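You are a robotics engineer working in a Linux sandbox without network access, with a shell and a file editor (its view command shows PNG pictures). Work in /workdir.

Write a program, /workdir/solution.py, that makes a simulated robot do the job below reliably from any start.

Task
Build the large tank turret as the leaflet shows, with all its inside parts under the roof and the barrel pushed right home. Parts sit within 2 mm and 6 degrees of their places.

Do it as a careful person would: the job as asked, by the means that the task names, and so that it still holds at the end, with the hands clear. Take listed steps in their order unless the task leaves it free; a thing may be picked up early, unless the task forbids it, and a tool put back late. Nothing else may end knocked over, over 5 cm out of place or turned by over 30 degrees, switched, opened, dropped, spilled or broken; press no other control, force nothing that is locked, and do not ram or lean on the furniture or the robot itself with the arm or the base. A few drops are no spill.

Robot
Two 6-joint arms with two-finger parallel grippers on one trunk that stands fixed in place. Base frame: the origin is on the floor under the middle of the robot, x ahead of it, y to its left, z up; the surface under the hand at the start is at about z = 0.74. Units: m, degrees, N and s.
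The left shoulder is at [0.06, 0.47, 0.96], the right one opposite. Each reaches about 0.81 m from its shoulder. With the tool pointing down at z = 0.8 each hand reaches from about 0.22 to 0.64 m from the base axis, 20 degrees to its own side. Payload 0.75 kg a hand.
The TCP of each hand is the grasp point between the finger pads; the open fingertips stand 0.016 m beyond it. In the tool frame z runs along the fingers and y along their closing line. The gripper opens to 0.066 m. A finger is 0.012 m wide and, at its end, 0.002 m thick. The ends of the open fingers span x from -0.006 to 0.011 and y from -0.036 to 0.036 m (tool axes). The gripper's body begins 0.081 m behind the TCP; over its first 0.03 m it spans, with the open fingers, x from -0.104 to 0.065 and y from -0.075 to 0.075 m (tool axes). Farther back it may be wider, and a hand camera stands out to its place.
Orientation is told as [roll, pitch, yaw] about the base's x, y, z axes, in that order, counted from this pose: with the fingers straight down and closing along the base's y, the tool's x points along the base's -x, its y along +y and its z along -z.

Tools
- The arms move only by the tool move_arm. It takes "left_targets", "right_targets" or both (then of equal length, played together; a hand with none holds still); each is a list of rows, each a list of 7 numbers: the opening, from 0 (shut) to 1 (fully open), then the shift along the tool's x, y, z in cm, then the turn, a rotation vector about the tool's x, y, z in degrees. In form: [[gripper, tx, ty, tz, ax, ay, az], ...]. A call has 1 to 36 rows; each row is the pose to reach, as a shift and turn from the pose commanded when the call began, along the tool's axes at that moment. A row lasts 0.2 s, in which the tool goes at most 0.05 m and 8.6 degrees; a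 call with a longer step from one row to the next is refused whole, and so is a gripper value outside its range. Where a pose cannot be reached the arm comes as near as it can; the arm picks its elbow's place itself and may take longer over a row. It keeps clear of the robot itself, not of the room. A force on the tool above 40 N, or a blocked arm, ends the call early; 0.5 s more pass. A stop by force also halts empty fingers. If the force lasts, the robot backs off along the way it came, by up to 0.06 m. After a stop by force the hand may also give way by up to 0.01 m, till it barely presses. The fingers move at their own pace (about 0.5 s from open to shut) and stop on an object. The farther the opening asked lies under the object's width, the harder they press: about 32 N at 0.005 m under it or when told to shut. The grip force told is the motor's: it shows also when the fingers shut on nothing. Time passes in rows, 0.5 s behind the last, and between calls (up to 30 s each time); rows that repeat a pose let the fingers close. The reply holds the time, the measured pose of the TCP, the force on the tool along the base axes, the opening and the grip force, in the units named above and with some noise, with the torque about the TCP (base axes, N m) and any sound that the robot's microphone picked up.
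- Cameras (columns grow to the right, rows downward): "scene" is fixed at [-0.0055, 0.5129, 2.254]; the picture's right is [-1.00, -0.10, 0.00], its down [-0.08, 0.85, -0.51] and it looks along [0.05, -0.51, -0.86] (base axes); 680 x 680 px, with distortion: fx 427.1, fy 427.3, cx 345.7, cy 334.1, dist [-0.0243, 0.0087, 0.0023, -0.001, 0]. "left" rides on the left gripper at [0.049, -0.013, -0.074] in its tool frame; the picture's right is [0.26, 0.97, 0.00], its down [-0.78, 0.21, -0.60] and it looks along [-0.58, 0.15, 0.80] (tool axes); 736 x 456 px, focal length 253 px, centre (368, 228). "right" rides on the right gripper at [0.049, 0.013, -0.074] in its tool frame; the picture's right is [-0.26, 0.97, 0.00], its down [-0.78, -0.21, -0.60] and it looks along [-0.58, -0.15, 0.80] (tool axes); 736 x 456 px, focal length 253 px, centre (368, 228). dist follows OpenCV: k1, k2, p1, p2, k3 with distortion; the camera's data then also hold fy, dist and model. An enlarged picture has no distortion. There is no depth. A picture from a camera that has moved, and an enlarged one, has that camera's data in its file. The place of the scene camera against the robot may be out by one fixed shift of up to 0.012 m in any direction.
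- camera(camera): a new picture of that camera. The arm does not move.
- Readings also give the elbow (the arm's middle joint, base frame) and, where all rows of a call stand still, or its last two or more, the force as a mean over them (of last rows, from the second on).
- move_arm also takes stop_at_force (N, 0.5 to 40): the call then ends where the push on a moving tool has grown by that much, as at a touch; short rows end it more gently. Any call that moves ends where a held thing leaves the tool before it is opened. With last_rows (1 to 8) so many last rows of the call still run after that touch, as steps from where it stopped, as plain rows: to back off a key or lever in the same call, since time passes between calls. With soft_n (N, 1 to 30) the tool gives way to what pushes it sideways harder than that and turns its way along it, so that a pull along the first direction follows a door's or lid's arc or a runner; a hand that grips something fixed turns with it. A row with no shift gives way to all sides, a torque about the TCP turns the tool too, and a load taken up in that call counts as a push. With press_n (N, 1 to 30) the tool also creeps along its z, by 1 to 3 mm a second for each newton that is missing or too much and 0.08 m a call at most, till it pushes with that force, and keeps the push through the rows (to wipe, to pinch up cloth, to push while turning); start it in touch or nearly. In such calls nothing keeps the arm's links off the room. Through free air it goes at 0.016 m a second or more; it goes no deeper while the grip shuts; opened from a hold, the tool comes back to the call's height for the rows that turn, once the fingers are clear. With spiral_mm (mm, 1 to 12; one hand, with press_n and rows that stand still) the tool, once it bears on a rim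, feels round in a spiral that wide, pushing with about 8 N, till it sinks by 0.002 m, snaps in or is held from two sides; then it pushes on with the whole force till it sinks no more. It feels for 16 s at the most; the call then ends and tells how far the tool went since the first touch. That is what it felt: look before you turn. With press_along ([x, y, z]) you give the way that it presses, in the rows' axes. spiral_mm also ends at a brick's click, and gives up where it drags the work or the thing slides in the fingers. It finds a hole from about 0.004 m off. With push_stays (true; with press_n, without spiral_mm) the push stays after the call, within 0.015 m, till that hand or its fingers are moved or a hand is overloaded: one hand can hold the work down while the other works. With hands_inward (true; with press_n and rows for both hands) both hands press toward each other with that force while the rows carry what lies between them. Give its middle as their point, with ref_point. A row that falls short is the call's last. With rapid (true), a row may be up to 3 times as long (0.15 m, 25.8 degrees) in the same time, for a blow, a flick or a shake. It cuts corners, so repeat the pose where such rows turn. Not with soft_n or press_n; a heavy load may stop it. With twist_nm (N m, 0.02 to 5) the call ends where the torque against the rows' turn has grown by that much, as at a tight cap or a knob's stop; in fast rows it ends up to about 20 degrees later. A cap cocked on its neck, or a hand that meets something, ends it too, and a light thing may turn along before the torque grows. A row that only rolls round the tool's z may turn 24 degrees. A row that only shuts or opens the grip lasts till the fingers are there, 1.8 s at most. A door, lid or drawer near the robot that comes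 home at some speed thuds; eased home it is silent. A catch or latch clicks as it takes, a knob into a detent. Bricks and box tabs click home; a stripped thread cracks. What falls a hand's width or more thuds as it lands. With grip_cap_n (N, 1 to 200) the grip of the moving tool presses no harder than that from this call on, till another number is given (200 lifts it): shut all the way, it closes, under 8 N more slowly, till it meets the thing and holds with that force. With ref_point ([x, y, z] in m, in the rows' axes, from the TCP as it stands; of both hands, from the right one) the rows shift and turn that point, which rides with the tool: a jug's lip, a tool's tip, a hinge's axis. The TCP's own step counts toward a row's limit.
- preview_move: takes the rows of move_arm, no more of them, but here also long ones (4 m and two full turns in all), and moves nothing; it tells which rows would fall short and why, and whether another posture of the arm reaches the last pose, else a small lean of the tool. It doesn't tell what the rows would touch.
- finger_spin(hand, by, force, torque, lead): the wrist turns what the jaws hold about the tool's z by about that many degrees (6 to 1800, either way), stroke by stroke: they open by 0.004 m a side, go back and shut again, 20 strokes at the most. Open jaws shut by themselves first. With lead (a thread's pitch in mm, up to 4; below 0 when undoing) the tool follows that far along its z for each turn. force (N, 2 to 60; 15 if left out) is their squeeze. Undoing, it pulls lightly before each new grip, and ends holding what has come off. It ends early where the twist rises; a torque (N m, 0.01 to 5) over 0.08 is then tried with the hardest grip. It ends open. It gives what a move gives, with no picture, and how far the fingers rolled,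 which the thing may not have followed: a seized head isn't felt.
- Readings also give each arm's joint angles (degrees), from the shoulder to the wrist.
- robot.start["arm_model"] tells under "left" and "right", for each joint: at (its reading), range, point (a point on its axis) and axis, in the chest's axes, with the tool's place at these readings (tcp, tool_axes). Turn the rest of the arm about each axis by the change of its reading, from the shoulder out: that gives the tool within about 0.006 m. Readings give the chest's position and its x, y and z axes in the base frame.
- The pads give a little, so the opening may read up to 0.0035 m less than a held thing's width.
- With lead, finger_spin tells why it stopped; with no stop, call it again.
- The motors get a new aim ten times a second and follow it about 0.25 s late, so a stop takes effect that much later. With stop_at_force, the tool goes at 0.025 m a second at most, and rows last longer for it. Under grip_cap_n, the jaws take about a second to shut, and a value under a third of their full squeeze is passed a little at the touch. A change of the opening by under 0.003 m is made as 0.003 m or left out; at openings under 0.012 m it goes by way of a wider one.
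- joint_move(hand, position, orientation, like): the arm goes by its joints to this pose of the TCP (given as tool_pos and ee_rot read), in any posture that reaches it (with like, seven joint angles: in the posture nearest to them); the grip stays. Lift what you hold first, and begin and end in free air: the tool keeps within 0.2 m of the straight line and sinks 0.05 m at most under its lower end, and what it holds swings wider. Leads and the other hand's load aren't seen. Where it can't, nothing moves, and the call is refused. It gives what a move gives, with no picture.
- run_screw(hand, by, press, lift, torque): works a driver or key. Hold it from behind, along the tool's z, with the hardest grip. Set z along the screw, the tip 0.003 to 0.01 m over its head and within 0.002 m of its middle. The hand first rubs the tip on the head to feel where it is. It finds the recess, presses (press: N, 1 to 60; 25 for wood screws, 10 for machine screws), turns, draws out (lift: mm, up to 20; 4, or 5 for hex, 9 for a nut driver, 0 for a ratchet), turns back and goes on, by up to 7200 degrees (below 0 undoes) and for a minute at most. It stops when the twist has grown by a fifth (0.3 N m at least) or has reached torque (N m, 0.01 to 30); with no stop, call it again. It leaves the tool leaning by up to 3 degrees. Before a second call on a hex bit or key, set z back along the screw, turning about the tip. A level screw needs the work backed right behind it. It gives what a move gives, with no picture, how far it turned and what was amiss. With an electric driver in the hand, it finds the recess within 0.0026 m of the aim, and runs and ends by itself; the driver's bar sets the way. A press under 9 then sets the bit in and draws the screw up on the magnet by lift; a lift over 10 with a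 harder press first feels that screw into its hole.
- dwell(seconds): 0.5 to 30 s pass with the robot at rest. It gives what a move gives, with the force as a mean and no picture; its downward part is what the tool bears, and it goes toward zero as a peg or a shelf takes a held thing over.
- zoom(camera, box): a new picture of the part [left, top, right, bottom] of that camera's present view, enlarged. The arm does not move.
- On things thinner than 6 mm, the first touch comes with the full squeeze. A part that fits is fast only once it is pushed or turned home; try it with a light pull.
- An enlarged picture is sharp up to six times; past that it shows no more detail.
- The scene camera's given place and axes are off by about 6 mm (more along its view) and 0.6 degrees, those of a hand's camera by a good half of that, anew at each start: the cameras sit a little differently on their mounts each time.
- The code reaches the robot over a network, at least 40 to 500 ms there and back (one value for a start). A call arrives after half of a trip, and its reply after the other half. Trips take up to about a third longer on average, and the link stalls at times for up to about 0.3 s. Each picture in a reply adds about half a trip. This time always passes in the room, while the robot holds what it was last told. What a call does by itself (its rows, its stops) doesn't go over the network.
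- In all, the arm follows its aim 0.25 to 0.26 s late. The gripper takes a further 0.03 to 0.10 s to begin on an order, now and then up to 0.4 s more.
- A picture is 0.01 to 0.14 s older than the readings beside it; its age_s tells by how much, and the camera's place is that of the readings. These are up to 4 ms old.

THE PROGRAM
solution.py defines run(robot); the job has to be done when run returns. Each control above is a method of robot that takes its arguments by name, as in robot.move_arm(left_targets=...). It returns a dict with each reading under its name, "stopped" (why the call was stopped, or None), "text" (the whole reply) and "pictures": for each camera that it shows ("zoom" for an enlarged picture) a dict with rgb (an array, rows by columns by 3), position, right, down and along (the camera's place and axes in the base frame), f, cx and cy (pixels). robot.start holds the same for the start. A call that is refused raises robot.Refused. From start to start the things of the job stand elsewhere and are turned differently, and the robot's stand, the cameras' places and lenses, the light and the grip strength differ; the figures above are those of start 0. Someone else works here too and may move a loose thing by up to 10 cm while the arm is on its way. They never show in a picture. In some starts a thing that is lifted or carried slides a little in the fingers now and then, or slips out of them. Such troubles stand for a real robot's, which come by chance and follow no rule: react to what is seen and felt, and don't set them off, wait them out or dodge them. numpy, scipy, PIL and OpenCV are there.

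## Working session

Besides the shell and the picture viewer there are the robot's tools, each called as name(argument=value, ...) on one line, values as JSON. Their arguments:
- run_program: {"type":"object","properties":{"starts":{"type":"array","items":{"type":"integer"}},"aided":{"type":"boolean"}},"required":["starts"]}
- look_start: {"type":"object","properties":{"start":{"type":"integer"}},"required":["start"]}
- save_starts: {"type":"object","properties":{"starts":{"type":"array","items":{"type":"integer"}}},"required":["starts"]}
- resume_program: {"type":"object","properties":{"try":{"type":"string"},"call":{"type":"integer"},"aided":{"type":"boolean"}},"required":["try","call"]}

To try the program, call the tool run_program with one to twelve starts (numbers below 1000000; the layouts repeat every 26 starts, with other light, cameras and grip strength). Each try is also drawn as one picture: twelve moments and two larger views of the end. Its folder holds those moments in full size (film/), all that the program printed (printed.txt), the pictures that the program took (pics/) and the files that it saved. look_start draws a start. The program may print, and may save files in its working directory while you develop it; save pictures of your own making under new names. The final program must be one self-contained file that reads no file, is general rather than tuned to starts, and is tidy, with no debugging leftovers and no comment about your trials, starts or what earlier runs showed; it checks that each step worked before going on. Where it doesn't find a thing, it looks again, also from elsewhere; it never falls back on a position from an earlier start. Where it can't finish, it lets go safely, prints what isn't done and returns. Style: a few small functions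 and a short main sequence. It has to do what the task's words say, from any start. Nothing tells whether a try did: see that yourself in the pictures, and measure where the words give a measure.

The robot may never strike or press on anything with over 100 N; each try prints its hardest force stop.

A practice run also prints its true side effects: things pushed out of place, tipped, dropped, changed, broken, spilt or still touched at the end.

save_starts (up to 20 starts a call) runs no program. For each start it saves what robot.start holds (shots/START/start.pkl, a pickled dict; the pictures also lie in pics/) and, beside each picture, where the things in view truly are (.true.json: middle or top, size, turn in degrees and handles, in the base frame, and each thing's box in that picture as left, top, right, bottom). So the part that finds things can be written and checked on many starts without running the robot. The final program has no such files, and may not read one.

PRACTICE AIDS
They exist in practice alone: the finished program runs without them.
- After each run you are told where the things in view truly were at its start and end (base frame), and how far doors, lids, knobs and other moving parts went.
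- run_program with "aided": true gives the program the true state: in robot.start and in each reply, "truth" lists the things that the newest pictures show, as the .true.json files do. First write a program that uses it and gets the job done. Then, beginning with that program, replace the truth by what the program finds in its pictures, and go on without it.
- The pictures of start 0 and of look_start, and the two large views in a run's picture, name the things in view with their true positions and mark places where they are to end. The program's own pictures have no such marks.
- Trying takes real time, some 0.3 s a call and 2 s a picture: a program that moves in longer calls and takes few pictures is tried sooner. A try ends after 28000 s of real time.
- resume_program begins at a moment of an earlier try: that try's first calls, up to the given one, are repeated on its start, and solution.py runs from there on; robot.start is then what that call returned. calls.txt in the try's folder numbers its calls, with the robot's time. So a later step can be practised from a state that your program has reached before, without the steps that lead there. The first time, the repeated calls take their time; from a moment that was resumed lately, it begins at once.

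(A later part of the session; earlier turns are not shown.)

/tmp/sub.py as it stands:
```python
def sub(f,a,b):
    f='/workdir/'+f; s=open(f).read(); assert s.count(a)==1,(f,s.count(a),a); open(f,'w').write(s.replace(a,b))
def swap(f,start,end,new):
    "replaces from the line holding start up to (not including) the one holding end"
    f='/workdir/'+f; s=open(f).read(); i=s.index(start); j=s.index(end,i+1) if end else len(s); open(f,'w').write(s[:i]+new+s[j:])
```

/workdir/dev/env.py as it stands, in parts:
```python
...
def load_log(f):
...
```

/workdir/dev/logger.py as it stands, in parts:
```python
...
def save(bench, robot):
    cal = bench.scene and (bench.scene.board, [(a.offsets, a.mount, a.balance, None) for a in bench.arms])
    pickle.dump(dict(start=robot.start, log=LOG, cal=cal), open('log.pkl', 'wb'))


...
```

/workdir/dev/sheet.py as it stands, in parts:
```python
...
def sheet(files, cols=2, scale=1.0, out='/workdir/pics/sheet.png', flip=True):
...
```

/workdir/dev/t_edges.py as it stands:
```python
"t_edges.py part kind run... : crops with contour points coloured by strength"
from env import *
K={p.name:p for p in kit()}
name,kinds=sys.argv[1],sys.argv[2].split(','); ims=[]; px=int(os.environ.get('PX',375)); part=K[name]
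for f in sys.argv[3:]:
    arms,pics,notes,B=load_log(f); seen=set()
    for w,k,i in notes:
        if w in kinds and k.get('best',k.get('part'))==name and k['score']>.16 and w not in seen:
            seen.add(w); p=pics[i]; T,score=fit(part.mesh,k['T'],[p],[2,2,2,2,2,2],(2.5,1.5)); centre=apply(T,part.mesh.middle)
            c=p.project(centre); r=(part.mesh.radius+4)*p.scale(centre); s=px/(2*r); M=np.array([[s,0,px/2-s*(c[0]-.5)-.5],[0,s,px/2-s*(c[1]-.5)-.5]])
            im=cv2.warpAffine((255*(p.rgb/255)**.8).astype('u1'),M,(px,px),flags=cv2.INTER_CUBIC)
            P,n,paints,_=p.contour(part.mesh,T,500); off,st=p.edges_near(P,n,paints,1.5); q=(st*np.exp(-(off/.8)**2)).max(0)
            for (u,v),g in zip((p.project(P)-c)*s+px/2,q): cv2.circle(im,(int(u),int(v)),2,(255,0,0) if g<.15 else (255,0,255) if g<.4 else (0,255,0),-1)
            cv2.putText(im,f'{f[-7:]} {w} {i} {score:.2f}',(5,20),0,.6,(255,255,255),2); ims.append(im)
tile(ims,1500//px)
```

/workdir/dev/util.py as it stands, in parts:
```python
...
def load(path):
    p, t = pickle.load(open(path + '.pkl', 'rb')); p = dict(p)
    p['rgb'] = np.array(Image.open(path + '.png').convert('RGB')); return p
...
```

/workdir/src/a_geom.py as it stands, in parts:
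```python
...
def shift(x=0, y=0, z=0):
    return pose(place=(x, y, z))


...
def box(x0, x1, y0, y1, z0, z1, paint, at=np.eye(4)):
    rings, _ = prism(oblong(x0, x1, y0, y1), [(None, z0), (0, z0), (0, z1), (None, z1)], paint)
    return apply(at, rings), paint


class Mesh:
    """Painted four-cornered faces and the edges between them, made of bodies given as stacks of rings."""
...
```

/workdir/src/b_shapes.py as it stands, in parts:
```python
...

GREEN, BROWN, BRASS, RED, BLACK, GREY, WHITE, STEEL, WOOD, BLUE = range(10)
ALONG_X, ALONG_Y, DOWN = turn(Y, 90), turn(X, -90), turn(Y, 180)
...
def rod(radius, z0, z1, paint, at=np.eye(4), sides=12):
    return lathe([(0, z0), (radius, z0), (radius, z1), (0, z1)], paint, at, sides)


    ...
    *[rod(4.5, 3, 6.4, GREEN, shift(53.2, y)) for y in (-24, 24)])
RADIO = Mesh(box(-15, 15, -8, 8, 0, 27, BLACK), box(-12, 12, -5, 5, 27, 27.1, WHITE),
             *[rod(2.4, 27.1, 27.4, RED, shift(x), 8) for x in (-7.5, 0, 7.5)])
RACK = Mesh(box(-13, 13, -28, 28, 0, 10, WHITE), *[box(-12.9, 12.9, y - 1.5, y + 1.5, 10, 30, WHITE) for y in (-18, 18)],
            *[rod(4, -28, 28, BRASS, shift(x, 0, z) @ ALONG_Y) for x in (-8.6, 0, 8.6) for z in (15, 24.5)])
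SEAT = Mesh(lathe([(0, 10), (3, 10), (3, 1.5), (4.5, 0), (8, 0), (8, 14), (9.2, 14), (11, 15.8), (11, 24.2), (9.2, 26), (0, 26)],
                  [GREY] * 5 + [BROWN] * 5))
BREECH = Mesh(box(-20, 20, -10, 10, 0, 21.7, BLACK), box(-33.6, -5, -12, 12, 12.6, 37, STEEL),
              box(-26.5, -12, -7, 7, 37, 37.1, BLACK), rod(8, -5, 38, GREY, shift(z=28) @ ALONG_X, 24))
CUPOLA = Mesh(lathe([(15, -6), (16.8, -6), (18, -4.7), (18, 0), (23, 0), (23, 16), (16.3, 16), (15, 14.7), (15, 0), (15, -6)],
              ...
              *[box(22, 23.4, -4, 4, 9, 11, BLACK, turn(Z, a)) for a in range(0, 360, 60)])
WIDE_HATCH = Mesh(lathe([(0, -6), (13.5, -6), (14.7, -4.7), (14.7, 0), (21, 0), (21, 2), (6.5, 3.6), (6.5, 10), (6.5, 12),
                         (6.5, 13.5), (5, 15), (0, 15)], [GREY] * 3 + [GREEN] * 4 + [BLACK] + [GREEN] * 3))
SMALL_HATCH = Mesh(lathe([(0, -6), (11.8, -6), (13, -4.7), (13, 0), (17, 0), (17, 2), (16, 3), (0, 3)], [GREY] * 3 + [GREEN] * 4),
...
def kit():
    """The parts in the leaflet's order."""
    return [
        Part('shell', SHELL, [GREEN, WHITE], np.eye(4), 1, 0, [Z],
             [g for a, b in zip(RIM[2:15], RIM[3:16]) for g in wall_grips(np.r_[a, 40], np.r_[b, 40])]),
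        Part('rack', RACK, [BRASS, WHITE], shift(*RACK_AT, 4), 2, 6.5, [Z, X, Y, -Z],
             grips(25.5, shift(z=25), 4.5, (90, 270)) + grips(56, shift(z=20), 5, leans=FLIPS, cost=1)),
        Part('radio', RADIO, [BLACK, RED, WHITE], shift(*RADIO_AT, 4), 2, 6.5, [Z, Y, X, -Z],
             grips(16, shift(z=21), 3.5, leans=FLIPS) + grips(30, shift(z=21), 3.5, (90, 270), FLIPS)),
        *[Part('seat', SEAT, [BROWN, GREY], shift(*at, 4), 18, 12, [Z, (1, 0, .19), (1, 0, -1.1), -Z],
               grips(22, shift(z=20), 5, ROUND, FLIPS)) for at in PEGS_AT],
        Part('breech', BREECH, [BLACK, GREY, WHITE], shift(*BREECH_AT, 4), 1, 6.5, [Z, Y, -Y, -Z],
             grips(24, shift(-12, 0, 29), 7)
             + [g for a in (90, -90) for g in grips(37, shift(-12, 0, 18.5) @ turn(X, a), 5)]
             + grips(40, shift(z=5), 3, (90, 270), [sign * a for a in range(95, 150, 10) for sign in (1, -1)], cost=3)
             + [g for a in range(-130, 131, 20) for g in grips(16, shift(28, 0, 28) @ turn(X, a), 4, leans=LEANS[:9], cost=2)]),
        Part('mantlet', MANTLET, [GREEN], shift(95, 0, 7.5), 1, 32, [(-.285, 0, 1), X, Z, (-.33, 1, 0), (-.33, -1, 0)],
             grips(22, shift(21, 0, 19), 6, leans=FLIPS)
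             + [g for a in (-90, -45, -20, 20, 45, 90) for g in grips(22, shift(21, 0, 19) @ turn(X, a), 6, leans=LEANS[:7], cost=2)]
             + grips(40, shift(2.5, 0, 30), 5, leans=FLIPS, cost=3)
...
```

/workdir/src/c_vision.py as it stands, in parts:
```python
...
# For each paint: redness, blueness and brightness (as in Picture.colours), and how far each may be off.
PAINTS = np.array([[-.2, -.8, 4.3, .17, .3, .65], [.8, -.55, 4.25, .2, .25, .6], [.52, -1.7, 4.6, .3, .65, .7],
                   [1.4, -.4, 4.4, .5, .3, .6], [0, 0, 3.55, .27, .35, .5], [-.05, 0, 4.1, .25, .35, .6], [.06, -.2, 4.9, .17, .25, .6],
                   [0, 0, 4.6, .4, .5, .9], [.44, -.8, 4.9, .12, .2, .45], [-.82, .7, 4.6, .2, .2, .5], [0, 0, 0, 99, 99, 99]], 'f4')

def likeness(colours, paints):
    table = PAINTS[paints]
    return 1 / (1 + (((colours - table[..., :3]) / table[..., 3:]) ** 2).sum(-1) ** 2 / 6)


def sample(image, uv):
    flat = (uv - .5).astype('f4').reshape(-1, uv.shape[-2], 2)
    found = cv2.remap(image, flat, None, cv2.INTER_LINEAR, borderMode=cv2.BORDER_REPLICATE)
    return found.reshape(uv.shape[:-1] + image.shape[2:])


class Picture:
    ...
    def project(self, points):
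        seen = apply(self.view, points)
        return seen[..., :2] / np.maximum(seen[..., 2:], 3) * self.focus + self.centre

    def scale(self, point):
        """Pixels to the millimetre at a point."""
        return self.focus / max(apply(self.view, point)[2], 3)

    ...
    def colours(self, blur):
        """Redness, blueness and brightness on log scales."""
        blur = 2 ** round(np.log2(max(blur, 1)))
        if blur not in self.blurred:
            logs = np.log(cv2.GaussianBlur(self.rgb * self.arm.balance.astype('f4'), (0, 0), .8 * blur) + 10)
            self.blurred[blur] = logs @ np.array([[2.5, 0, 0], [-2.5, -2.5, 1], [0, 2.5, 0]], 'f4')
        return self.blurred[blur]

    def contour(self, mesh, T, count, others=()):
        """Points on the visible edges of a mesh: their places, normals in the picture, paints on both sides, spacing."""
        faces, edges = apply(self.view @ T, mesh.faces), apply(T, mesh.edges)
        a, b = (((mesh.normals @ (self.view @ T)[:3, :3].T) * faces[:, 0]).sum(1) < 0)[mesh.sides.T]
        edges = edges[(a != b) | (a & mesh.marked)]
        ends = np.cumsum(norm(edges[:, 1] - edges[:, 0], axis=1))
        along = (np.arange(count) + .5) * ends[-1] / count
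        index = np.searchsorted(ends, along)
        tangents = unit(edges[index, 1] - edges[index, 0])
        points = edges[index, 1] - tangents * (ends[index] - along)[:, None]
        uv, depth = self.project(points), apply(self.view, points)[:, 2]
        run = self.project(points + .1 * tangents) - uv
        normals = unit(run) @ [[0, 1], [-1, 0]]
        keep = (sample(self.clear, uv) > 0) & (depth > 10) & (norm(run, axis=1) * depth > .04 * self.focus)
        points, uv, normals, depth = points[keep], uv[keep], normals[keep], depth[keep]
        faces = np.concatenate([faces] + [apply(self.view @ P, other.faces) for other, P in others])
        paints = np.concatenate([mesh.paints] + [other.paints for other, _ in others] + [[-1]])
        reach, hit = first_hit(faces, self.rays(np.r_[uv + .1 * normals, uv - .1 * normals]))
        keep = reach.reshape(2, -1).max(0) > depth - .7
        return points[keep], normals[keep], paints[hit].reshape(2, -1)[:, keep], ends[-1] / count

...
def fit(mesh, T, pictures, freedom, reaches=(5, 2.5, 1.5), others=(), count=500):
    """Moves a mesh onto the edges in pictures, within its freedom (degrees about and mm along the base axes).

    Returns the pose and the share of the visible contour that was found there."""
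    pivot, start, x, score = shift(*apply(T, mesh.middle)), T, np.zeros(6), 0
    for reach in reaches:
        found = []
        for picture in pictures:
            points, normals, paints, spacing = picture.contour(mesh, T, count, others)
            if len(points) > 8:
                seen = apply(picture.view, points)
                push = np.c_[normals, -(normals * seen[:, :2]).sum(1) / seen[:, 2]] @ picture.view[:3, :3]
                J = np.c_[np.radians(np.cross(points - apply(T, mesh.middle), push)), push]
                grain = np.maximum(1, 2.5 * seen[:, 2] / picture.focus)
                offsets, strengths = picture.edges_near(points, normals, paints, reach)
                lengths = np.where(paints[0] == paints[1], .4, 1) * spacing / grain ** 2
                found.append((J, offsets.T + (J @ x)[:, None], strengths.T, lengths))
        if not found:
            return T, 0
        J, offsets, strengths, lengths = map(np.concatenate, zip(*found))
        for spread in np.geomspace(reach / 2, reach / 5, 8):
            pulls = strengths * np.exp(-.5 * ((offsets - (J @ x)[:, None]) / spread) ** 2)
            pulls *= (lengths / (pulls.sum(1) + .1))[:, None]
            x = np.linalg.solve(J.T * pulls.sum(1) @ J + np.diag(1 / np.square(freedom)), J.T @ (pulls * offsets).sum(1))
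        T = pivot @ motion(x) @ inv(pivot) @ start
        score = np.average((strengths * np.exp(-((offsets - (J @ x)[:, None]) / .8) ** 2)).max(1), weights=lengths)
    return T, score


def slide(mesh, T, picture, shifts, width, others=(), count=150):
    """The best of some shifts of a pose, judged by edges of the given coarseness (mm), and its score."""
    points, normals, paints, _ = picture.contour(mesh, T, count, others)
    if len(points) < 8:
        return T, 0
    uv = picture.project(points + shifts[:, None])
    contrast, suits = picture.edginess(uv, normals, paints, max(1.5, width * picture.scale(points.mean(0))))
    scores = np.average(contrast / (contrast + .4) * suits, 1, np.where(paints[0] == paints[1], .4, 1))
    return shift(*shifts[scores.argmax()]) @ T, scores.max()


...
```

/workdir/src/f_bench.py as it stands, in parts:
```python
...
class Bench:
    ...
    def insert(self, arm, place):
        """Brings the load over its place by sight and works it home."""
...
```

```bash
cd /workdir; python3 - <<'E'
import sys; sys.path.insert(0,'/tmp')
from sub import *
sub('src/b_shapes.py',"for z in (15, 24.5)])","for z in (15, 24)])")
sub('src/b_shapes.py',"*[rod(4, -28, 28, BRASS, shift(x, 0, z)","*[rod(4, -28, 28, [ANY, BRASS, ANY], shift(x, 0, z)")
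sub('src/b_shapes.py',"WOOD, BLUE = range(10)","WOOD, BLUE, ANY = range(11)")
sub('src/c_vision.py',"+ [[-1]])","+ [[ANY]])")
sub('src/c_vision.py',"lengths = np.where(paints[0] == paints[1], .4, 1) *","lengths = weights(paints) *")
sub('src/c_vision.py',"suits, 1, np.where(paints[0] == paints[1], .4, 1))","suits, 1, weights(paints))")
sub('src/c_vision.py',"def sample(image, uv):",'''def weights(paints):
    """Edges with the same paint on both sides are often faint, and count less."""
    return np.where(paints[0] == paints[1], float(os.environ.get('W', .4)), 1)


def sample(image, uv):''')
E
cd dev; export OMP_NUM_THREADS=1 OPENBLAS_NUM_THREADS=1; for W in .4 .15; do W=$W RIV=1 PARTS=all python3 t_rank.py ../runs/031_start{11,22,5,6,19} > /tmp/rank$W.txt; done; paste <(cut -c1-35 /tmp/rank.4.txt) <(grep -o 'riv.*\|BAD\|s $' /tmp/rank.4.txt | awk '{printf "%-28s\n",$0}') <(cut -c28-35 /tmp/rank.15.txt) <(grep -o 'riv.*\|BAD\|s $' /tmp/rank.15.txt)
```

```text
031_start11 #14 roof        s 0.39 	riv 0.04 shell              	 s 0.47 	riv 0.04 shell
031_start11 #15 shell       s 0.38 	riv 0.12 roof               	 s 0.41 	riv 0.16 roof
031_start11 #16 shell       s 0.26 	riv 0.13 roof               	 s 0.33 	riv 0.15 roof
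031_start11 #18 shell       s 0.10 	riv 0.07 barrel BAD         	 s 0.11 	riv 0.09 roof BAD
031_start11 #19 barrel      s 0.56 	riv 0.03 shell              	 s 0.58 	riv 0.03 shell
031_start11 #20 wide hatch  s 0.45 	riv 0.17 small hatch        	 s 0.49 	riv 0.20 small hatch
031_start11 #21 cupola      s 0.41 	riv 0.27 mantlet            	 s 0.41 	riv 0.24 mantlet
031_start11 #22 mantlet     s 0.41 	riv 0.13 wide hatch         	 s 0.42 	riv 0.14 wide hatch
031_start11 #23 small hatch s 0.45 	riv 0.15 wide hatch         	 s 0.47 	riv 0.16 mantlet
031_start11 #24 breech      s 0.44 	riv 0.10 rack               	 s 0.44 	riv 0.11 rack
031_start11 #25 seat        s 0.43 	riv 0.09 radio              	 s 0.45 	riv 0.08 rack
031_start11 #26 seat        s 0.38 	riv 0.09 radio              	 s 0.39 	riv 0.10 radio
031_start11 #27 rack        s 0.33 	riv 0.17 breech             	 s 0.37 	riv 0.17 breech
031_start11 #28 radio       s 0.41 	riv 0.15 seat               	 s 0.42 	riv 0.17 seat
031_start11 #43 shell       s 0.38 	riv 0.12 roof               	 s 0.40 	riv 0.15 roof
031_start11 #44 shell       s 0.32 	riv 0.13 roof               	 s 0.39 	riv 0.17 roof
031_start11 #46 shell       s 0.10 	riv 0.07 roof BAD           	 s 0.10 	riv 0.09 roof BAD
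031_start11 #61 shell       s 0.36 	riv 0.13 roof               	 s 0.38 	riv 0.17 roof
031_start11 #62 shell       s 0.28 	riv 0.12 roof               	 s 0.37 	riv 0.16 roof
031_start11 #64 shell       s 0.10 	riv 0.07 barrel BAD         	 s 0.11 	riv 0.09 roof BAD
031_start22 #14 roof        s 0.44 	riv 0.03 shell              	 s 0.55 	riv 0.03 shell
031_start22 #15 shell       s 0.42 	riv 0.10 roof               	 s 0.44 	riv 0.12 roof
031_start22 #16 barrel      s 0.78 	riv 0.02 shell              	 s 0.80 	riv 0.02 shell
031_start22 #17 mantlet     s 0.65 	riv 0.18 wide hatch         	 s 0.67 	riv 0.20 wide hatch
031_start22 #18 wide hatch  s 0.55 	riv 0.18 mantlet            	 s 0.59 	riv 0.18 mantlet
031_start22 #19 cupola      s 0.44 	riv 0.30 small hatch        	 s 0.46 	riv 0.32 small hatch
031_start22 #20 small hatch s 0.53 	riv 0.13 wide hatch         	 s 0.61 	riv 0.14 wide hatch
031_start22 #21 breech      s 0.28 	riv 0.17 rack               	 s 0.28 	riv 0.16 rack
031_start22 #22 seat        s 0.50 	riv 0.07 radio              	 s 0.55 	riv 0.06 radio
031_start22 #23 seat        s 0.44 	riv 0.09 rack               	 s 0.46 	riv 0.09 rack
031_start22 #24 rack        s 0.30 	riv 0.15 breech             	 s 0.32 	riv 0.16 breech
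031_start22 #29 radio       s 0.41 	riv 0.19 seat               	 s 0.43 	riv 0.19 seat
/031_start5 #14 roof        s 0.46 	riv 0.05 shell              	 s 0.56 	riv 0.05 shell
/031_start5 #15 shell       s 0.43 	riv 0.12 roof               	 s 0.45 	riv 0.15 roof
/031_start5 #16 barrel      s 0.72 	riv 0.02 shell              	 s 0.73 	riv 0.02 shell
/031_start5 #17 wide hatch  s 0.38 	riv 0.13 mantlet            	 s 0.40 	riv 0.14 mantlet
/031_start5 #18 cupola      s 0.45 	riv 0.30 small hatch        	 s 0.45 	riv 0.32 small hatch
/031_start5 #19 mantlet     s 0.47 	riv 0.14 cupola             	 s 0.50 	riv 0.14 wide hatch
/031_start5 #20 small hatch s 0.47 	riv 0.14 wide hatch         	 s 0.52 	riv 0.17 wide hatch
/031_start5 #21 breech      s 0.50 	riv 0.17 rack               	 s 0.52 	riv 0.17 rack
/031_start5 #22 seat        s 0.50 	riv 0.07 radio              	 s 0.52 	riv 0.07 radio
/031_start5 #23 radio       s 0.54 	riv 0.16 seat               	 s 0.55 	riv 0.17 seat
/031_start5 #24 seat        s 0.35 	riv 0.11 rack               	 s 0.38 	riv 0.10 rack
/031_start5 #25 rack        s 0.32 	riv 0.13 breech             	 s 0.35 	riv 0.13 breech
/031_start6 #14 roof        s 0.44 	riv 0.04 shell              	 s 0.55 	riv 0.04 shell
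/031_start6 #15 shell       s 0.43 	riv 0.11 roof               	 s 0.44 	riv 0.13 roof
/031_start6 #16 barrel      s 0.70 	riv 0.02 shell              	 s 0.71 	riv 0.03 shell
/031_start6 #17 mantlet     s 0.67 	riv 0.14 wide hatch         	 s 0.69 	riv 0.16 wide hatch
/031_start6 #18 cupola      s 0.41 	riv 0.27 small hatch        	 s 0.44 	riv 0.22 mantlet
/031_start6 #19 wide hatch  s 0.48 	riv 0.20 mantlet            	 s 0.51 	riv 0.21 mantlet
/031_start6 #20 small hatch s 0.58 	riv 0.17 mantlet            	 s 0.64 	riv 0.18 mantlet
/031_start6 #21 breech      s 0.56 	riv 0.14 rack               	 s 0.57 	riv 0.18 rack
/031_start6 #22 seat        s 0.41 	riv 0.10 rack               	 s 0.43 	riv 0.12 rack
/031_start6 #23 radio       s 0.52 	riv 0.15 seat               	 s 0.54 	riv 0.18 seat
/031_start6 #24 seat        s 0.32 	riv 0.08 rack               	 s 0.35 	riv 0.08 radio
/031_start6 #25 rack        s 0.43 	riv 0.19 breech             	 s 0.45 	riv 0.20 breech
031_start19 #14 roof        s 0.39 	riv 0.06 shell              	 s 0.48 	riv 0.07 shell
031_start19 #15 shell       s 0.41 	riv 0.11 roof               	 s 0.43 	riv 0.14 roof
031_start19 #16 barrel      s 0.45 	riv 0.02 shell              	 s 0.46 	riv 0.02 shell
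031_start19 #17 mantlet     s 0.58 	riv 0.16 wide hatch         	 s 0.61 	riv 0.17 wide hatch
031_start19 #18 wide hatch  s 0.49 	riv 0.16 mantlet            	 s 0.52 	riv 0.19 mantlet
031_start19 #19 cupola      s 0.40 	riv 0.26 mantlet            	 s 0.40 	riv 0.29 mantlet
031_start19 #20 small hatch s 0.54 	riv 0.12 wide hatch         	 s 0.61 	riv 0.13 wide hatch
031_start19 #21 breech      s 0.52 	riv 0.13 rack               	 s 0.53 	riv 0.13 rack
031_start19 #22 seat        s 0.45 	riv 0.07 radio              	 s 0.47 	riv 0.08 radio
031_start19 #23 seat        s 0.44 	riv 0.07 radio              	 s 0.43 	riv 0.07 radio
031_start19 #24 rack        s 0.38 	riv 0.14 breech             	 s 0.42 	riv 0.15 breech
031_start19 #25 radio       s 0.42 	riv 0.19 rack               	 s 0.43 	riv 0.16 rack
```

```bash
cd /workdir; python3 - <<'E'
import sys; sys.path.insert(0,'/tmp')
from sub import *
sub('src/c_vision.py',"float(os.environ.get('W', .4))",".25")
E
cd dev; cat > t_paint2.py <<'E'
from env import *
import collections
K={p.name:p for p in kit()}; N='GREEN BROWN BRASS RED BLACK GREY WHITE STEEL WOOD BLUE ANY'.split(); D=collections.defaultdict(list)
for f in sys.argv[1:]:
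    arms,pics,notes,B=load_log(f)
    for w,k,i in notes:
        if w in('search','pick','sight','check') and k['score']>.24:
            part=K[k.get('best',k['part'])]; p=pics[i]
            P,n,paints,_=p.contour(part.mesh,k['T'],300); uv=p.project(P); wd=max(2,1.0*p.scale(P.mean(0))); im=p.colours(1)
            for s,pa in zip((1,-1),paints):
                c=sample(im,uv+s*wd*n)
                for q in set(pa)-{ANY}: D[N[q],part.name,'free' if w in('search','pick') else 'held'].append(c[pa==q])
            p.blurred={}
for key in sorted(D):
    c=np.concatenate(D[key]); q=np.percentile(c,[10,50,90],axis=0).T
    print(f"{key[0]:6s}{key[1]:12s}{key[2]} {len(c):6d}",*[x.round(2) for x in q],'like %.2f'%likeness(c,N.index(key[0])).mean())
print(PAINTS)
E
python3 t_paint2.py ../runs/031*
```

```text
BLACK breech      free   1657 [-0.2   0.04  0.25] [-0.43 -0.07  0.18] [3.72 4.22 4.62] like 0.48
BLACK breech      held   1846 [-0.03  0.02  0.09] [-0.2  -0.08 -0.01] [3.57 4.2  4.62] like 0.60
BLACK cupola      free    542 [-0.68 -0.18  0.03] [-0.86 -0.5   0.62] [3.78 4.28 4.74] like 0.21
BLACK cupola      held    484 [-0.2  -0.12  0.01] [-0.99 -0.76 -0.35] [3.39 3.94 4.53] like 0.22
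BLACK radio       free   3265 [-0.15  0.04  0.09] [-0.12 -0.07  0.2 ] [3.65 4.18 4.44] like 0.63
BLACK radio       held   3651 [-0.    0.04  0.1 ] [-0.23 -0.1  -0.05] [3.36 4.18 4.44] like 0.66
BLACK wide hatch  free    511 [-0.22 -0.15 -0.06] [-1.05 -0.88 -0.64] [3.64 4.29 4.68] like 0.11
BLACK wide hatch  held    386 [-0.19 -0.08  0.08] [-1.02 -0.82 -0.57] [3.09 3.64 4.4 ] like 0.16
BRASS rack        free   2598 [0.06 0.72 1.06] [-2.78 -2.12 -0.78] [3.74 4.27 4.75] like 0.52
BRASS rack        held   1925 [0.37 0.68 1.02] [-2.64 -1.96 -0.92] [3.44 4.24 4.75] like 0.57
BROWN seat        free   8716 [0.54 0.84 0.94] [-0.84 -0.67 -0.28] [3.76 4.24 4.52] like 0.75
BROWN seat        held   8678 [0.29 0.73 0.87] [-0.8  -0.6  -0.33] [3.3  3.79 4.37] like 0.60
GREEN barrel      free   3337 [-0.22 -0.17 -0.1 ] [-1.1  -0.93 -0.76] [4.04 4.48 4.69] like 0.90
GREEN barrel      held   3296 [-0.21 -0.14 -0.07] [-1.09 -0.93 -0.74] [3.72 4.25 4.6 ] like 0.84
GREEN cupola      free   5058 [-0.27 -0.16 -0.09] [-1.05 -0.85 -0.33] [3.69 4.47 4.84] like 0.75
GREEN cupola      held   4967 [-0.22 -0.15 -0.08] [-1.04 -0.88 -0.56] [3.51 4.23 4.74] like 0.81
GREEN mantlet     free   4228 [-0.27 -0.18 -0.11] [-1.07 -0.9  -0.6 ] [3.92 4.41 4.78] like 0.84
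GREEN mantlet     held   4128 [-0.24 -0.15 -0.06] [-1.05 -0.86 -0.67] [3.61 4.14 4.59] like 0.84
GREEN roof        free   7258 [-0.45 -0.17 -0.11] [-1.05 -0.85  0.18] [3.73 4.45 4.78] like 0.75
GREEN roof        held   5880 [-0.2  -0.15 -0.04] [-1.07 -0.88 -0.56] [3.55 4.43 4.83] like 0.79
GREEN shell       free   1017 [-0.27 -0.15 -0.09] [-0.98 -0.77 -0.34] [4.22 4.78 4.99] like 0.75
GREEN shell       held    191 [-0.28 -0.13 -0.02] [-1.   -0.69 -0.15] [3.77 4.36 4.91] like 0.64
GREEN small hatch free   6283 [-0.58 -0.16 -0.09] [-1.01 -0.85  0.37] [4.22 4.6  4.84] like 0.74
GREEN small hatch held   5122 [-0.19 -0.13 -0.07] [-1.07 -0.84 -0.6 ] [3.83 4.32 4.68] like 0.83
GREEN wide hatch  free   6275 [-0.25 -0.16 -0.1 ] [-1.07 -0.9  -0.53] [4.03 4.59 4.85] like 0.80
GREEN wide hatch  held   5512 [-0.2  -0.14 -0.06] [-1.08 -0.88 -0.62] [3.54 4.24 4.73] like 0.79
GREY  breech      free    829 [-0.06  0.02  0.13] [-0.24 -0.06  0.04] [3.99 4.34 4.63] like 0.90
GREY  breech      held   1028 [-0.05  0.    0.05] [-0.14 -0.06  0.02] [4.04 4.28 4.58] like 0.96
GREY  cupola      free    775 [-0.49 -0.2   0.3 ] [-0.72  0.02  0.42] [3.56 4.   4.38] like 0.57
GREY  cupola      held    725 [-0.2  -0.09 -0.01] [-0.56 -0.21  0.04] [3.32 3.77 4.34] like 0.71
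GREY  seat        free    883 [-0.53  0.01  0.56] [-0.48 -0.05  0.53] [3.45 4.12 4.72] like 0.52
GREY  seat        held   1299 [-0.13  0.03  0.37] [-0.42 -0.2   0.17] [3.52 3.88 4.28] like 0.74
GREY  shell       free   2466 [-0.05 -0.    0.04] [-0.26 -0.12 -0.05] [4.09 4.52 4.92] like 0.80
GREY  shell       held    771 [-0.04  0.    0.07] [-0.3  -0.14 -0.03] [3.73 4.29 5.01] like 0.80
GREY  small hatch free   1478 [-0.13 -0.01  0.05] [-0.72 -0.09  0.02] [3.95 4.43 4.77] like 0.74
GREY  small hatch held    911 [-0.1  -0.01  0.09] [-0.63 -0.29 -0.06] [3.56 4.12 4.58] like 0.69
RED   radio       free   1027 [-0.    1.7   1.89] [-0.49 -0.39 -0.23] [4.15 4.41 5.18] like 0.73
RED   radio       held   1240 [0.03 1.36 1.54] [-0.4  -0.33 -0.25] [4.06 4.38 4.88] like 0.82
STEEL barrel      free    552 [-0.15 -0.05  0.11] [-1.02 -0.2   0.13] [4.03 4.51 4.85] like 0.73
STEEL barrel      held    852 [-0.18 -0.11  0.07] [-1.06 -0.74 -0.17] [3.8 4.4 4.7] like 0.56
STEEL breech      free   1839 [-0.04  0.04  0.15] [-0.28 -0.1   0.06] [4.44 5.01 5.49] like 0.87
STEEL breech      held   1967 [-0.01  0.04  0.09] [-0.25 -0.14 -0.04] [4.39 4.74 5.24] like 0.98
WHITE rack        free   2116 [-0.26  0.08  0.59] [-1.65 -0.25  0.29] [4.1  4.66 5.45] like 0.51
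WHITE rack        held   1645 [0.04 0.17 0.63] [-1.75 -0.41 -0.2 ] [3.75 4.48 5.13] like 0.44
WHITE radio       free   1926 [-0.03  0.    0.03] [-0.3  -0.24 -0.2 ] [4.9  5.16 5.28] like 0.95
WHITE radio       held   2377 [-0.02  0.02  0.06] [-0.28 -0.23 -0.18] [4.65 5.08 5.2 ] like 0.95
WHITE shell       free   1928 [-0.04  0.01  0.09] [-0.53 -0.25 -0.17] [4.35 4.83 5.13] like 0.85
WHITE shell       held    506 [-0.04  0.01  0.11] [-0.48 -0.24 -0.13] [3.77 4.54 5.05] like 0.71
[[-0.2  -0.8   4.3   0.17  0.3   0.65]
 [ 0.8  -0.55  4.25  0.2   0.25  0.6 ]
 [ 0.52 -1.7   4.6   0.3   0.65  0.7 ]
 [ 1.4  -0.4   4.4   0.5   0.3   0.6 ]
 [ 0.    0.    3.55  0.27  0.35  0.5 ]
 [-0.05  0.    4.1   0.25  0.35  0.6 ]
 [ 0.06 -0.2   4.9   0.17  0.25  0.6 ]
 [ 0.    0.    4.6   0.4   0.5   0.9 ]
 [ 0.44 -0.8   4.9   0.12  0.2   0.45]
 [-0.82  0.7   4.6   0.2   0.2   0.5 ]
 [ 0.    0.    0.   99.   99.   99.  ]]
```

```bash
cd /workdir/dev; PX=300 python3 t_edges.py "wide hatch" pick,sight,check ../runs/031_start{13,2,6} ; cp ../pics/sheet.png /tmp/a.png; PX=300 python3 t_edges.py cupola pick,sight,check ../runs/031_start{13,2,6}; cp ../pics/sheet.png /tmp/b.png;  PX=300 python3 t_edges.py seat pick,sight,check ../runs/031_start{13,2,6}; python3 -c "
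from PIL import Image; import numpy as np
Image.fromarray(np.vstack([np.array(Image.open(f)) for f in ('/tmp/a.png','/tmp/b.png','../pics/sheet.png')])).save('../pics/sheet.png')"
```

```text
(no output)
```

View /workdir/pics/sheet.png

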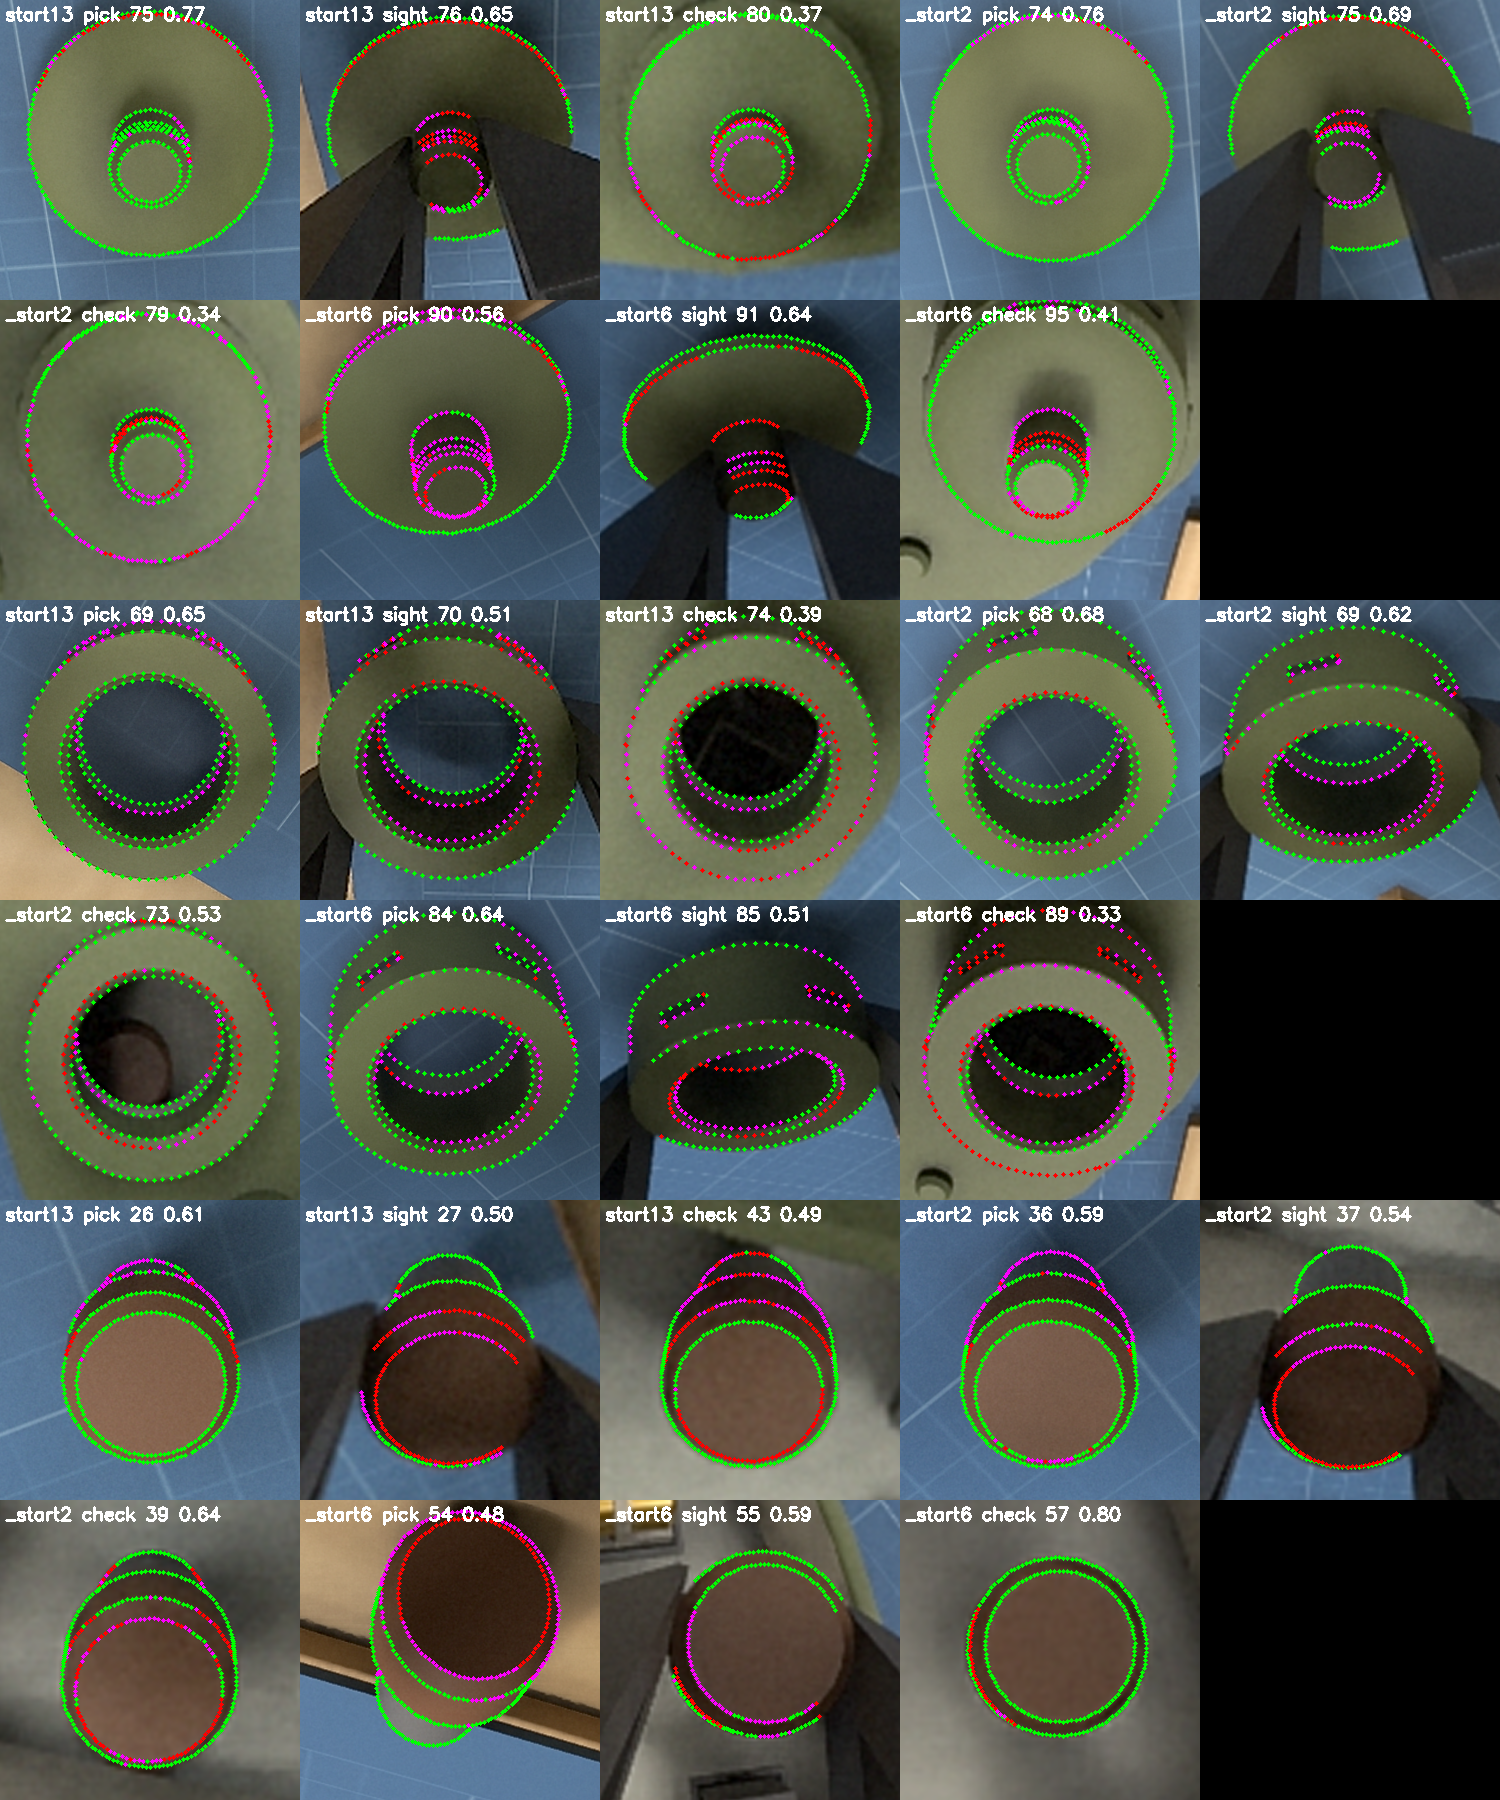

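```bash
cd /workdir; python3 - <<'E'
import sys; sys.path.insert(0,'/tmp')
from sub import *
swap('src/c_vision.py',"PAINTS = np.array(","def likeness","""PAINTS = np.array([[-.18, -.85, 4.35, .17, .3, .65], [.8, -.62, 4.1, .2, .25, .7], [.66, -2, 4.4, .36, .75, .7],
                   [1.5, -.4, 4.4, .55, .3, .6], [0, 0, 3.55, .27, .35, .5], [0, -.08, 4.2, .23, .3, .65],
                   [.06, -.25, 4.85, .18, .26, .65], [0, -.1, 4.7, .4, .5, .9], [.44, -.8, 4.9, .12, .2, .45],
                   [-.82, .7, 4.6, .2, .2, .5], [0, 0, 0, 99, 99, 99]], 'f4')


""")
sub('src/b_shapes.py',"RADIO = Mesh(box(-15, 15, -8, 8, 0, 27, BLACK)","RADIO = Mesh(box(-15, 15, -8, 8, 0, 27, GREY)")
sub('src/b_shapes.py',"BREECH = Mesh(box(-20, 20, -10, 10, 0, 21.7, BLACK)","BREECH = Mesh(box(-20, 20, -10, 10, 0, 21.7, GREY)")
sub('src/b_shapes.py',"box(-26.5, -12, -7, 7, 37, 37.1, BLACK)","box(-26.5, -12, -7, 7, 37, 37.1, GREY)")
sub('src/b_shapes.py',"""(6.5, 3.6), (6.5, 10), (6.5, 12),
                         (6.5, 13.5), (5, 15), (0, 15)], [GREY] * 3 + [GREEN] * 4 + [BLACK] + [GREEN] * 3))""","""(6.5, 3.6), (6.5, 13.5),
                         (5, 15), (0, 15)], [GREY] * 3 + [GREEN] * 6))""")
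sub('src/b_shapes.py',"[BLACK, RED, WHITE]","[GREY, RED, WHITE]")
sub('src/b_shapes.py',"[BLACK, GREY, WHITE]","[BLACK, GREY, WHITE]")
E
cd dev; export OMP_NUM_THREADS=1 OPENBLAS_NUM_THREADS=1; RIV=1 PARTS=breech,radio,rack,seat,"wide hatch" python3 t_rank.py ../runs/031_start{11,22,5,6,19} | cut -c1-120; python3 events.py ../runs/031_start{5,13,2,21,6,19} | grep -E "^031|barrel"
```

```text
031_start11 #20 wide hatch  s 0.52 d [-0.6 -1.6  1. ] tilt 0/0 yaw 6/68 6s  riv 0.18 small hatch
031_start11 #24 breech      s 0.60 d [0.6 0.8 1.1] tilt 0/0 yaw 140/140 7s  riv 0.09 rack
031_start11 #25 seat        s 0.46 d [-0.2  2.6  0. ] tilt 0/0 yaw -4/-110 7s  riv 0.07 rack
031_start11 #26 seat        s 0.36 d [-1.2  0.5  0.1] tilt 0/0 yaw 5/-64 4s  riv 0.08 radio
031_start11 #27 rack        s 0.35 d [-0.1  0.4  0.2] tilt 1/0 yaw 9/8 5s  riv 0.27 radio
031_start11 #28 radio       s 0.61 d [0.1 0.7 0.7] tilt 1/0 yaw 141/-40 3s  riv 0.16 seat
031_start22 #18 wide hatch  s 0.66 d [-0.3 -0.4  0.6] tilt 0/0 yaw 11/-167 5s  riv 0.17 mantlet
031_start22 #21 breech      s 0.34 d [0.6 2.1 1. ] tilt 90/90 yaw 71/69 4s  riv 0.14 rack
031_start22 #22 seat        s 0.48 d [0.2 0.3 0.1] tilt 0/0 yaw 14/-89 3s  riv 0.05 radio
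031_start22 #23 seat        s 0.50 d [0.2 0.5 0.1] tilt 0/0 yaw 5/-165 6s  riv 0.07 rack
031_start22 #24 rack        s 0.31 d [0.1 0.5 0.2] tilt 0/0 yaw 50/-131 5s  riv 0.23 radio
031_start22 #29 radio       s 0.58 d [-0.5  0.1  0.7] tilt 0/0 yaw 171/-9 6s  riv 0.19 rack
/031_start5 #17 wide hatch  s 0.46 d [-0.1 -0.2  0.8] tilt 0/0 yaw -1/-158 6s  riv 0.13 small hatch
/031_start5 #21 breech      s 0.64 d [0.2 1.  1.2] tilt 0/0 yaw -109/-109 7s  riv 0.16 rack
/031_start5 #22 seat        s 0.49 d [-0.6  0.8 -0. ] tilt 0/0 yaw 1/105 3s  riv 0.06 radio
/031_start5 #23 radio       s 0.69 d [0.  0.8 1.2] tilt 0/0 yaw 24/24 3s  riv 0.15 seat
/031_start5 #24 seat        s 0.43 d [-0.6  2.  -0.3] tilt 138/138 yaw 91/106 3s  riv 0.12 radio
/031_start5 #25 rack        s 0.38 d [-0.9  0.7  1. ] tilt 90/90 yaw 52/8 9s  riv 0.16 breech
/031_start6 #19 wide hatch  s 0.61 d [-0.8 -0.7  0.7] tilt 0/0 yaw 1/-151 10s  riv 0.21 mantlet
/031_start6 #21 breech      s 0.65 d [-0.8  1.5  0.9] tilt 0/0 yaw -153/-153 3s  riv 0.24 rack
/031_start6 #22 seat        s 0.40 d [-0.8  1.4  0.3] tilt 0/0 yaw 18/153 4s  riv 0.11 radio
/031_start6 #23 radio       s 0.64 d [-0.8  1.1  0.6] tilt 0/0 yaw -2/178 7s  riv 0.18 seat
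/031_start6 #24 seat        s 0.40 d [-0.9  0.5  0.3] tilt 80/79 yaw -0/-74 6s  riv 0.12 radio
/031_start6 #25 rack        s 0.46 d [-0.7  1.4  0.3] tilt 0/0 yaw 111/-68 12s  riv 0.29 radio
031_start19 #18 wide hatch  s 0.58 d [-0.5  0.6  1.2] tilt 0/0 yaw 2/-44 5s  riv 0.17 mantlet
031_start19 #21 breech      s 0.62 d [-0.3  1.6  1.1] tilt 0/0 yaw -163/-164 3s  riv 0.11 rack
031_start19 #22 seat        s 0.41 d [-0.5  0.9  0.1] tilt 0/0 yaw 3/-5 3s  riv 0.07 radio
031_start19 #23 seat        s 0.45 d [ 0.1 -0.4 -0.7] tilt 9/0 yaw 13/-65 3s  riv 0.06 radio
031_start19 #24 rack        s 0.46 d [ 0.1  0.6 -0.4] tilt 25/24 yaw 5/4 10s  riv 0.24 radio
031_start19 #25 radio       s 0.59 d [-0.4  1.1  0.4] tilt 1/0 yaw 141/140 5s  riv 0.19 rack
031_start5: site6 P(radio) P(seat) P(shell) sight#31[6.8mm 3deg s0.45]
  barrel@614: P watch#106[4mm s0.33] 22/-0 17/-0 15/-0 8/-0 5/-0 3/1 3/4 3/8 3/10 check#108[2.4mm 0deg s0.82] check#109[4.5mm 0deg s0.67] !!#109 the barrel is not in its place!! P watch#112[5mm s0.34] sight#113[4.3mm 0deg s0.85] 21/0 20/0 19/4 17/6 16/8 15/11 watch#114[31mm s0.34] watch#115[4mm s0.32] watch#116[13mm s0.32] 21/-0 18/-0 13/-0 10/-0 6/-0 2/-0 -2/-0 -6/-0 -7/2 -7/6 -7/9 watch#117[14mm s0.34] check#118[5.4mm 0deg s0.79] !!#118 the barrel is not in its place!! P watch#121[3mm s0.37] 21/-0 19/0 18/2 16/5 14/7 !!#122 the right arm was stopped: stopped in row 5 (right hand): the held thing le!! P pick#138[10.8mm 0deg s0.83] P watch#140[6mm s0.31] watch#141[6mm s0.33] sight#142[4.2mm 0deg s0.70] 23/1 23/3 23/8 23/10 watch#143[4mm s0.35] watch#144[6mm s0.30] 23/-0 23/3 19/3 14/3 9/3 5/3 2/2 0/3 -0/6 -0/9 -1/11 watch#146[3mm s0.34] check#146[3.1mm 0deg s0.75] check#147[6.3mm 0deg s0.44] !!#147 the barrel is not in its place!! P pick#148[4.2mm 0deg s0.89] watch#150[4mm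 s0.37] watch#151[5mm s0.23] !!#151 the turret is no longer where it was!! P watch#169[7mm s0.34] watch#170[6mm s0.32] 26/3 25/6 23/8 22/10 watch#171[27mm s0.33] watch#172[26mm s0.24] !!#172 the turret is no longer where it was!!
031_start13: site17 P(seat) P(roof) P(shell)
  barrel@481: P 21/-1 16/-1 11/-1 8/-1 4/-1 1/-1 1/-1 0/0 0/1 0/3 -0/4 -0/5 -1/6 watch#85[17mm s0.40]
031_start2: site0 P(shell) sight#27[7.3mm 4deg s0.51]
  barrel@483: P watch#82[4mm s0.36] 20/0 16/0 12/0 10/0 6/0 2/0 2/2 2/6 2/10
031_start21: site0 P(shell) sight#27[6.5mm 3deg s0.46]
  barrel@452: P 23/1 19/1 15/1 11/1 8/1 2/1 2/2 2/6 1/9 1/12 watch#81[3mm s0.39]
031_start6: site1 P(shell) !!#26 the left arm was stopped: stopped in row 5 (left hand): the held thing left!! site1 P(shell) sight#43[4.6mm 1deg s0.30]
  barrel@555: P watch#98[7mm s0.33] 21/-0 18/-0 13/-0 9/-0 6/-0 4/1 4/4 4/9 3/12
031_start19: site12 P(rack) pick#26[5.6mm 176deg s0.36] P(rack) pick#27[5.5mm 176deg s0.57] P(rack) P(seat) P(breech) P(shell) sight#35[7.7mm 3deg s0.45]
  barrel@591: P watch#105[3mm s0.35] 21/0 17/0 13/0 9/0 4/0 1/0 -0/1 -0/5 -0/9 -1/13 watch#107[4mm s0.35]
```

```bash
cd /workdir/dev; ls ../runs/031_start2; python3 - <<'E'
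from env import *
for s in (2,13,21,6,19):
    L=pickle.load(open(f'../runs/031_start{s}/log.pkl','rb'))
    T={}
    for w,k in L['log']:
        if w=='truth':
            for x in (k['things'] if isinstance(k,dict) else k): T[x['name']]=x
    for n in ('large turret shell','turret mantlet','model barrel','turret roof'): x=T[n]; print(s,n,x['centre'],x['yaw'],x['tilt'],x['foot_top_z'],x['size'])
E
```

```text
calls.txt
film
film.png
log.pkl
pics
printed.txt
solution.py
2 large turret shell [0.389, 0.204, 0.773] -108.0 0 [0.748, 0.798] [0.196, 0.134, 0.05]
2 turret mantlet [0.357, 0.104, 0.775] -108.0 2 [0.755, 0.794] [0.032, 0.04, 0.038]
2 model barrel [0.323, 0.0, 0.769] -108.0 3 [0.757, 0.782] [0.237, 0.013, 0.013]
2 turret roof [0.391, 0.208, 0.804] -108.0 0 [0.792, 0.815] [0.175, 0.123, 0.024]
13 large turret shell [0.345, 0.217, 0.773] -82.0 0 [0.748, 0.798] [0.196, 0.134, 0.05]
13 turret mantlet [0.36, 0.113, 0.775] -82.0 2 [0.755, 0.794] [0.032, 0.04, 0.038]
13 model barrel [0.376, 0.004, 0.768] -82.0 16 [0.753, 0.783] [0.237, 0.013, 0.013]
13 turret roof [0.345, 0.222, 0.804] -82.0 0 [0.792, 0.815] [0.175, 0.123, 0.024]
21 large turret shell [0.403, 0.219, 0.773] -109.0 0 [0.748, 0.798] [0.196, 0.134, 0.05]
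21 turret mantlet [0.37, 0.119, 0.775] -109.0 2 [0.755, 0.794] [0.032, 0.04, 0.038]
21 model barrel [0.334, 0.016, 0.769] -109.0 3 [0.757, 0.782] [0.237, 0.013, 0.013]
21 turret roof [0.405, 0.224, 0.804] -109.0 0 [0.792, 0.815] [0.175, 0.123, 0.024]
6 large turret shell [0.449, 0.209, 0.773] -121.0 0 [0.748, 0.798] [0.196, 0.134, 0.05]
6 turret mantlet [0.395, 0.118, 0.775] -121.0 2 [0.755, 0.794] [0.032, 0.04, 0.038]
6 model barrel [0.339, 0.025, 0.769] -121.0 3 [0.757, 0.782] [0.237, 0.013, 0.013]
6 turret roof [0.452, 0.213, 0.804] -121.0 0 [0.792, 0.815] [0.175, 0.123, 0.024]
19 large turret shell [0.452, 0.228, 0.773] -121.0 0 [0.748, 0.798] [0.196, 0.134, 0.05]
19 turret mantlet [0.399, 0.138, 0.775] -121.0 2 [0.755, 0.794] [0.032, 0.04, 0.038]
19 model barrel [0.343, 0.044, 0.769] -121.0 177 [0.757, 0.782] [0.237, 0.013, 0.013]
19 turret roof [0.455, 0.233, 0.804] -121.0 0 [0.792, 0.815] [0.175, 0.123, 0.024]
```

```bash
cd /workdir; cat start0/pics/000_scene.json | head -c 1500; ls start0 start0/pics pics | head -60
```

```text
{"position": [-0.0055, 0.5129, 2.254], "right": [-0.9951, -0.0987, 0.0], "down": [-0.0846, 0.8531, -0.5148], "along": [0.0508, -0.5123, -0.8573], "f": 427.1, "cx": 345.7, "cy": 334.1, "fy": 427.3, "dist": [-0.0243, 0.0087, 0.0023, -0.001, 0], "model": "radial", "age_s": 0.028}pics:
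layouts.png
plot.png
rect.png
sheet.png
sheet2.png

start0:
pics

start0/pics:
000_left.json
000_left.png
000_right.json
000_right.png
000_scene.json
000_scene.png
```

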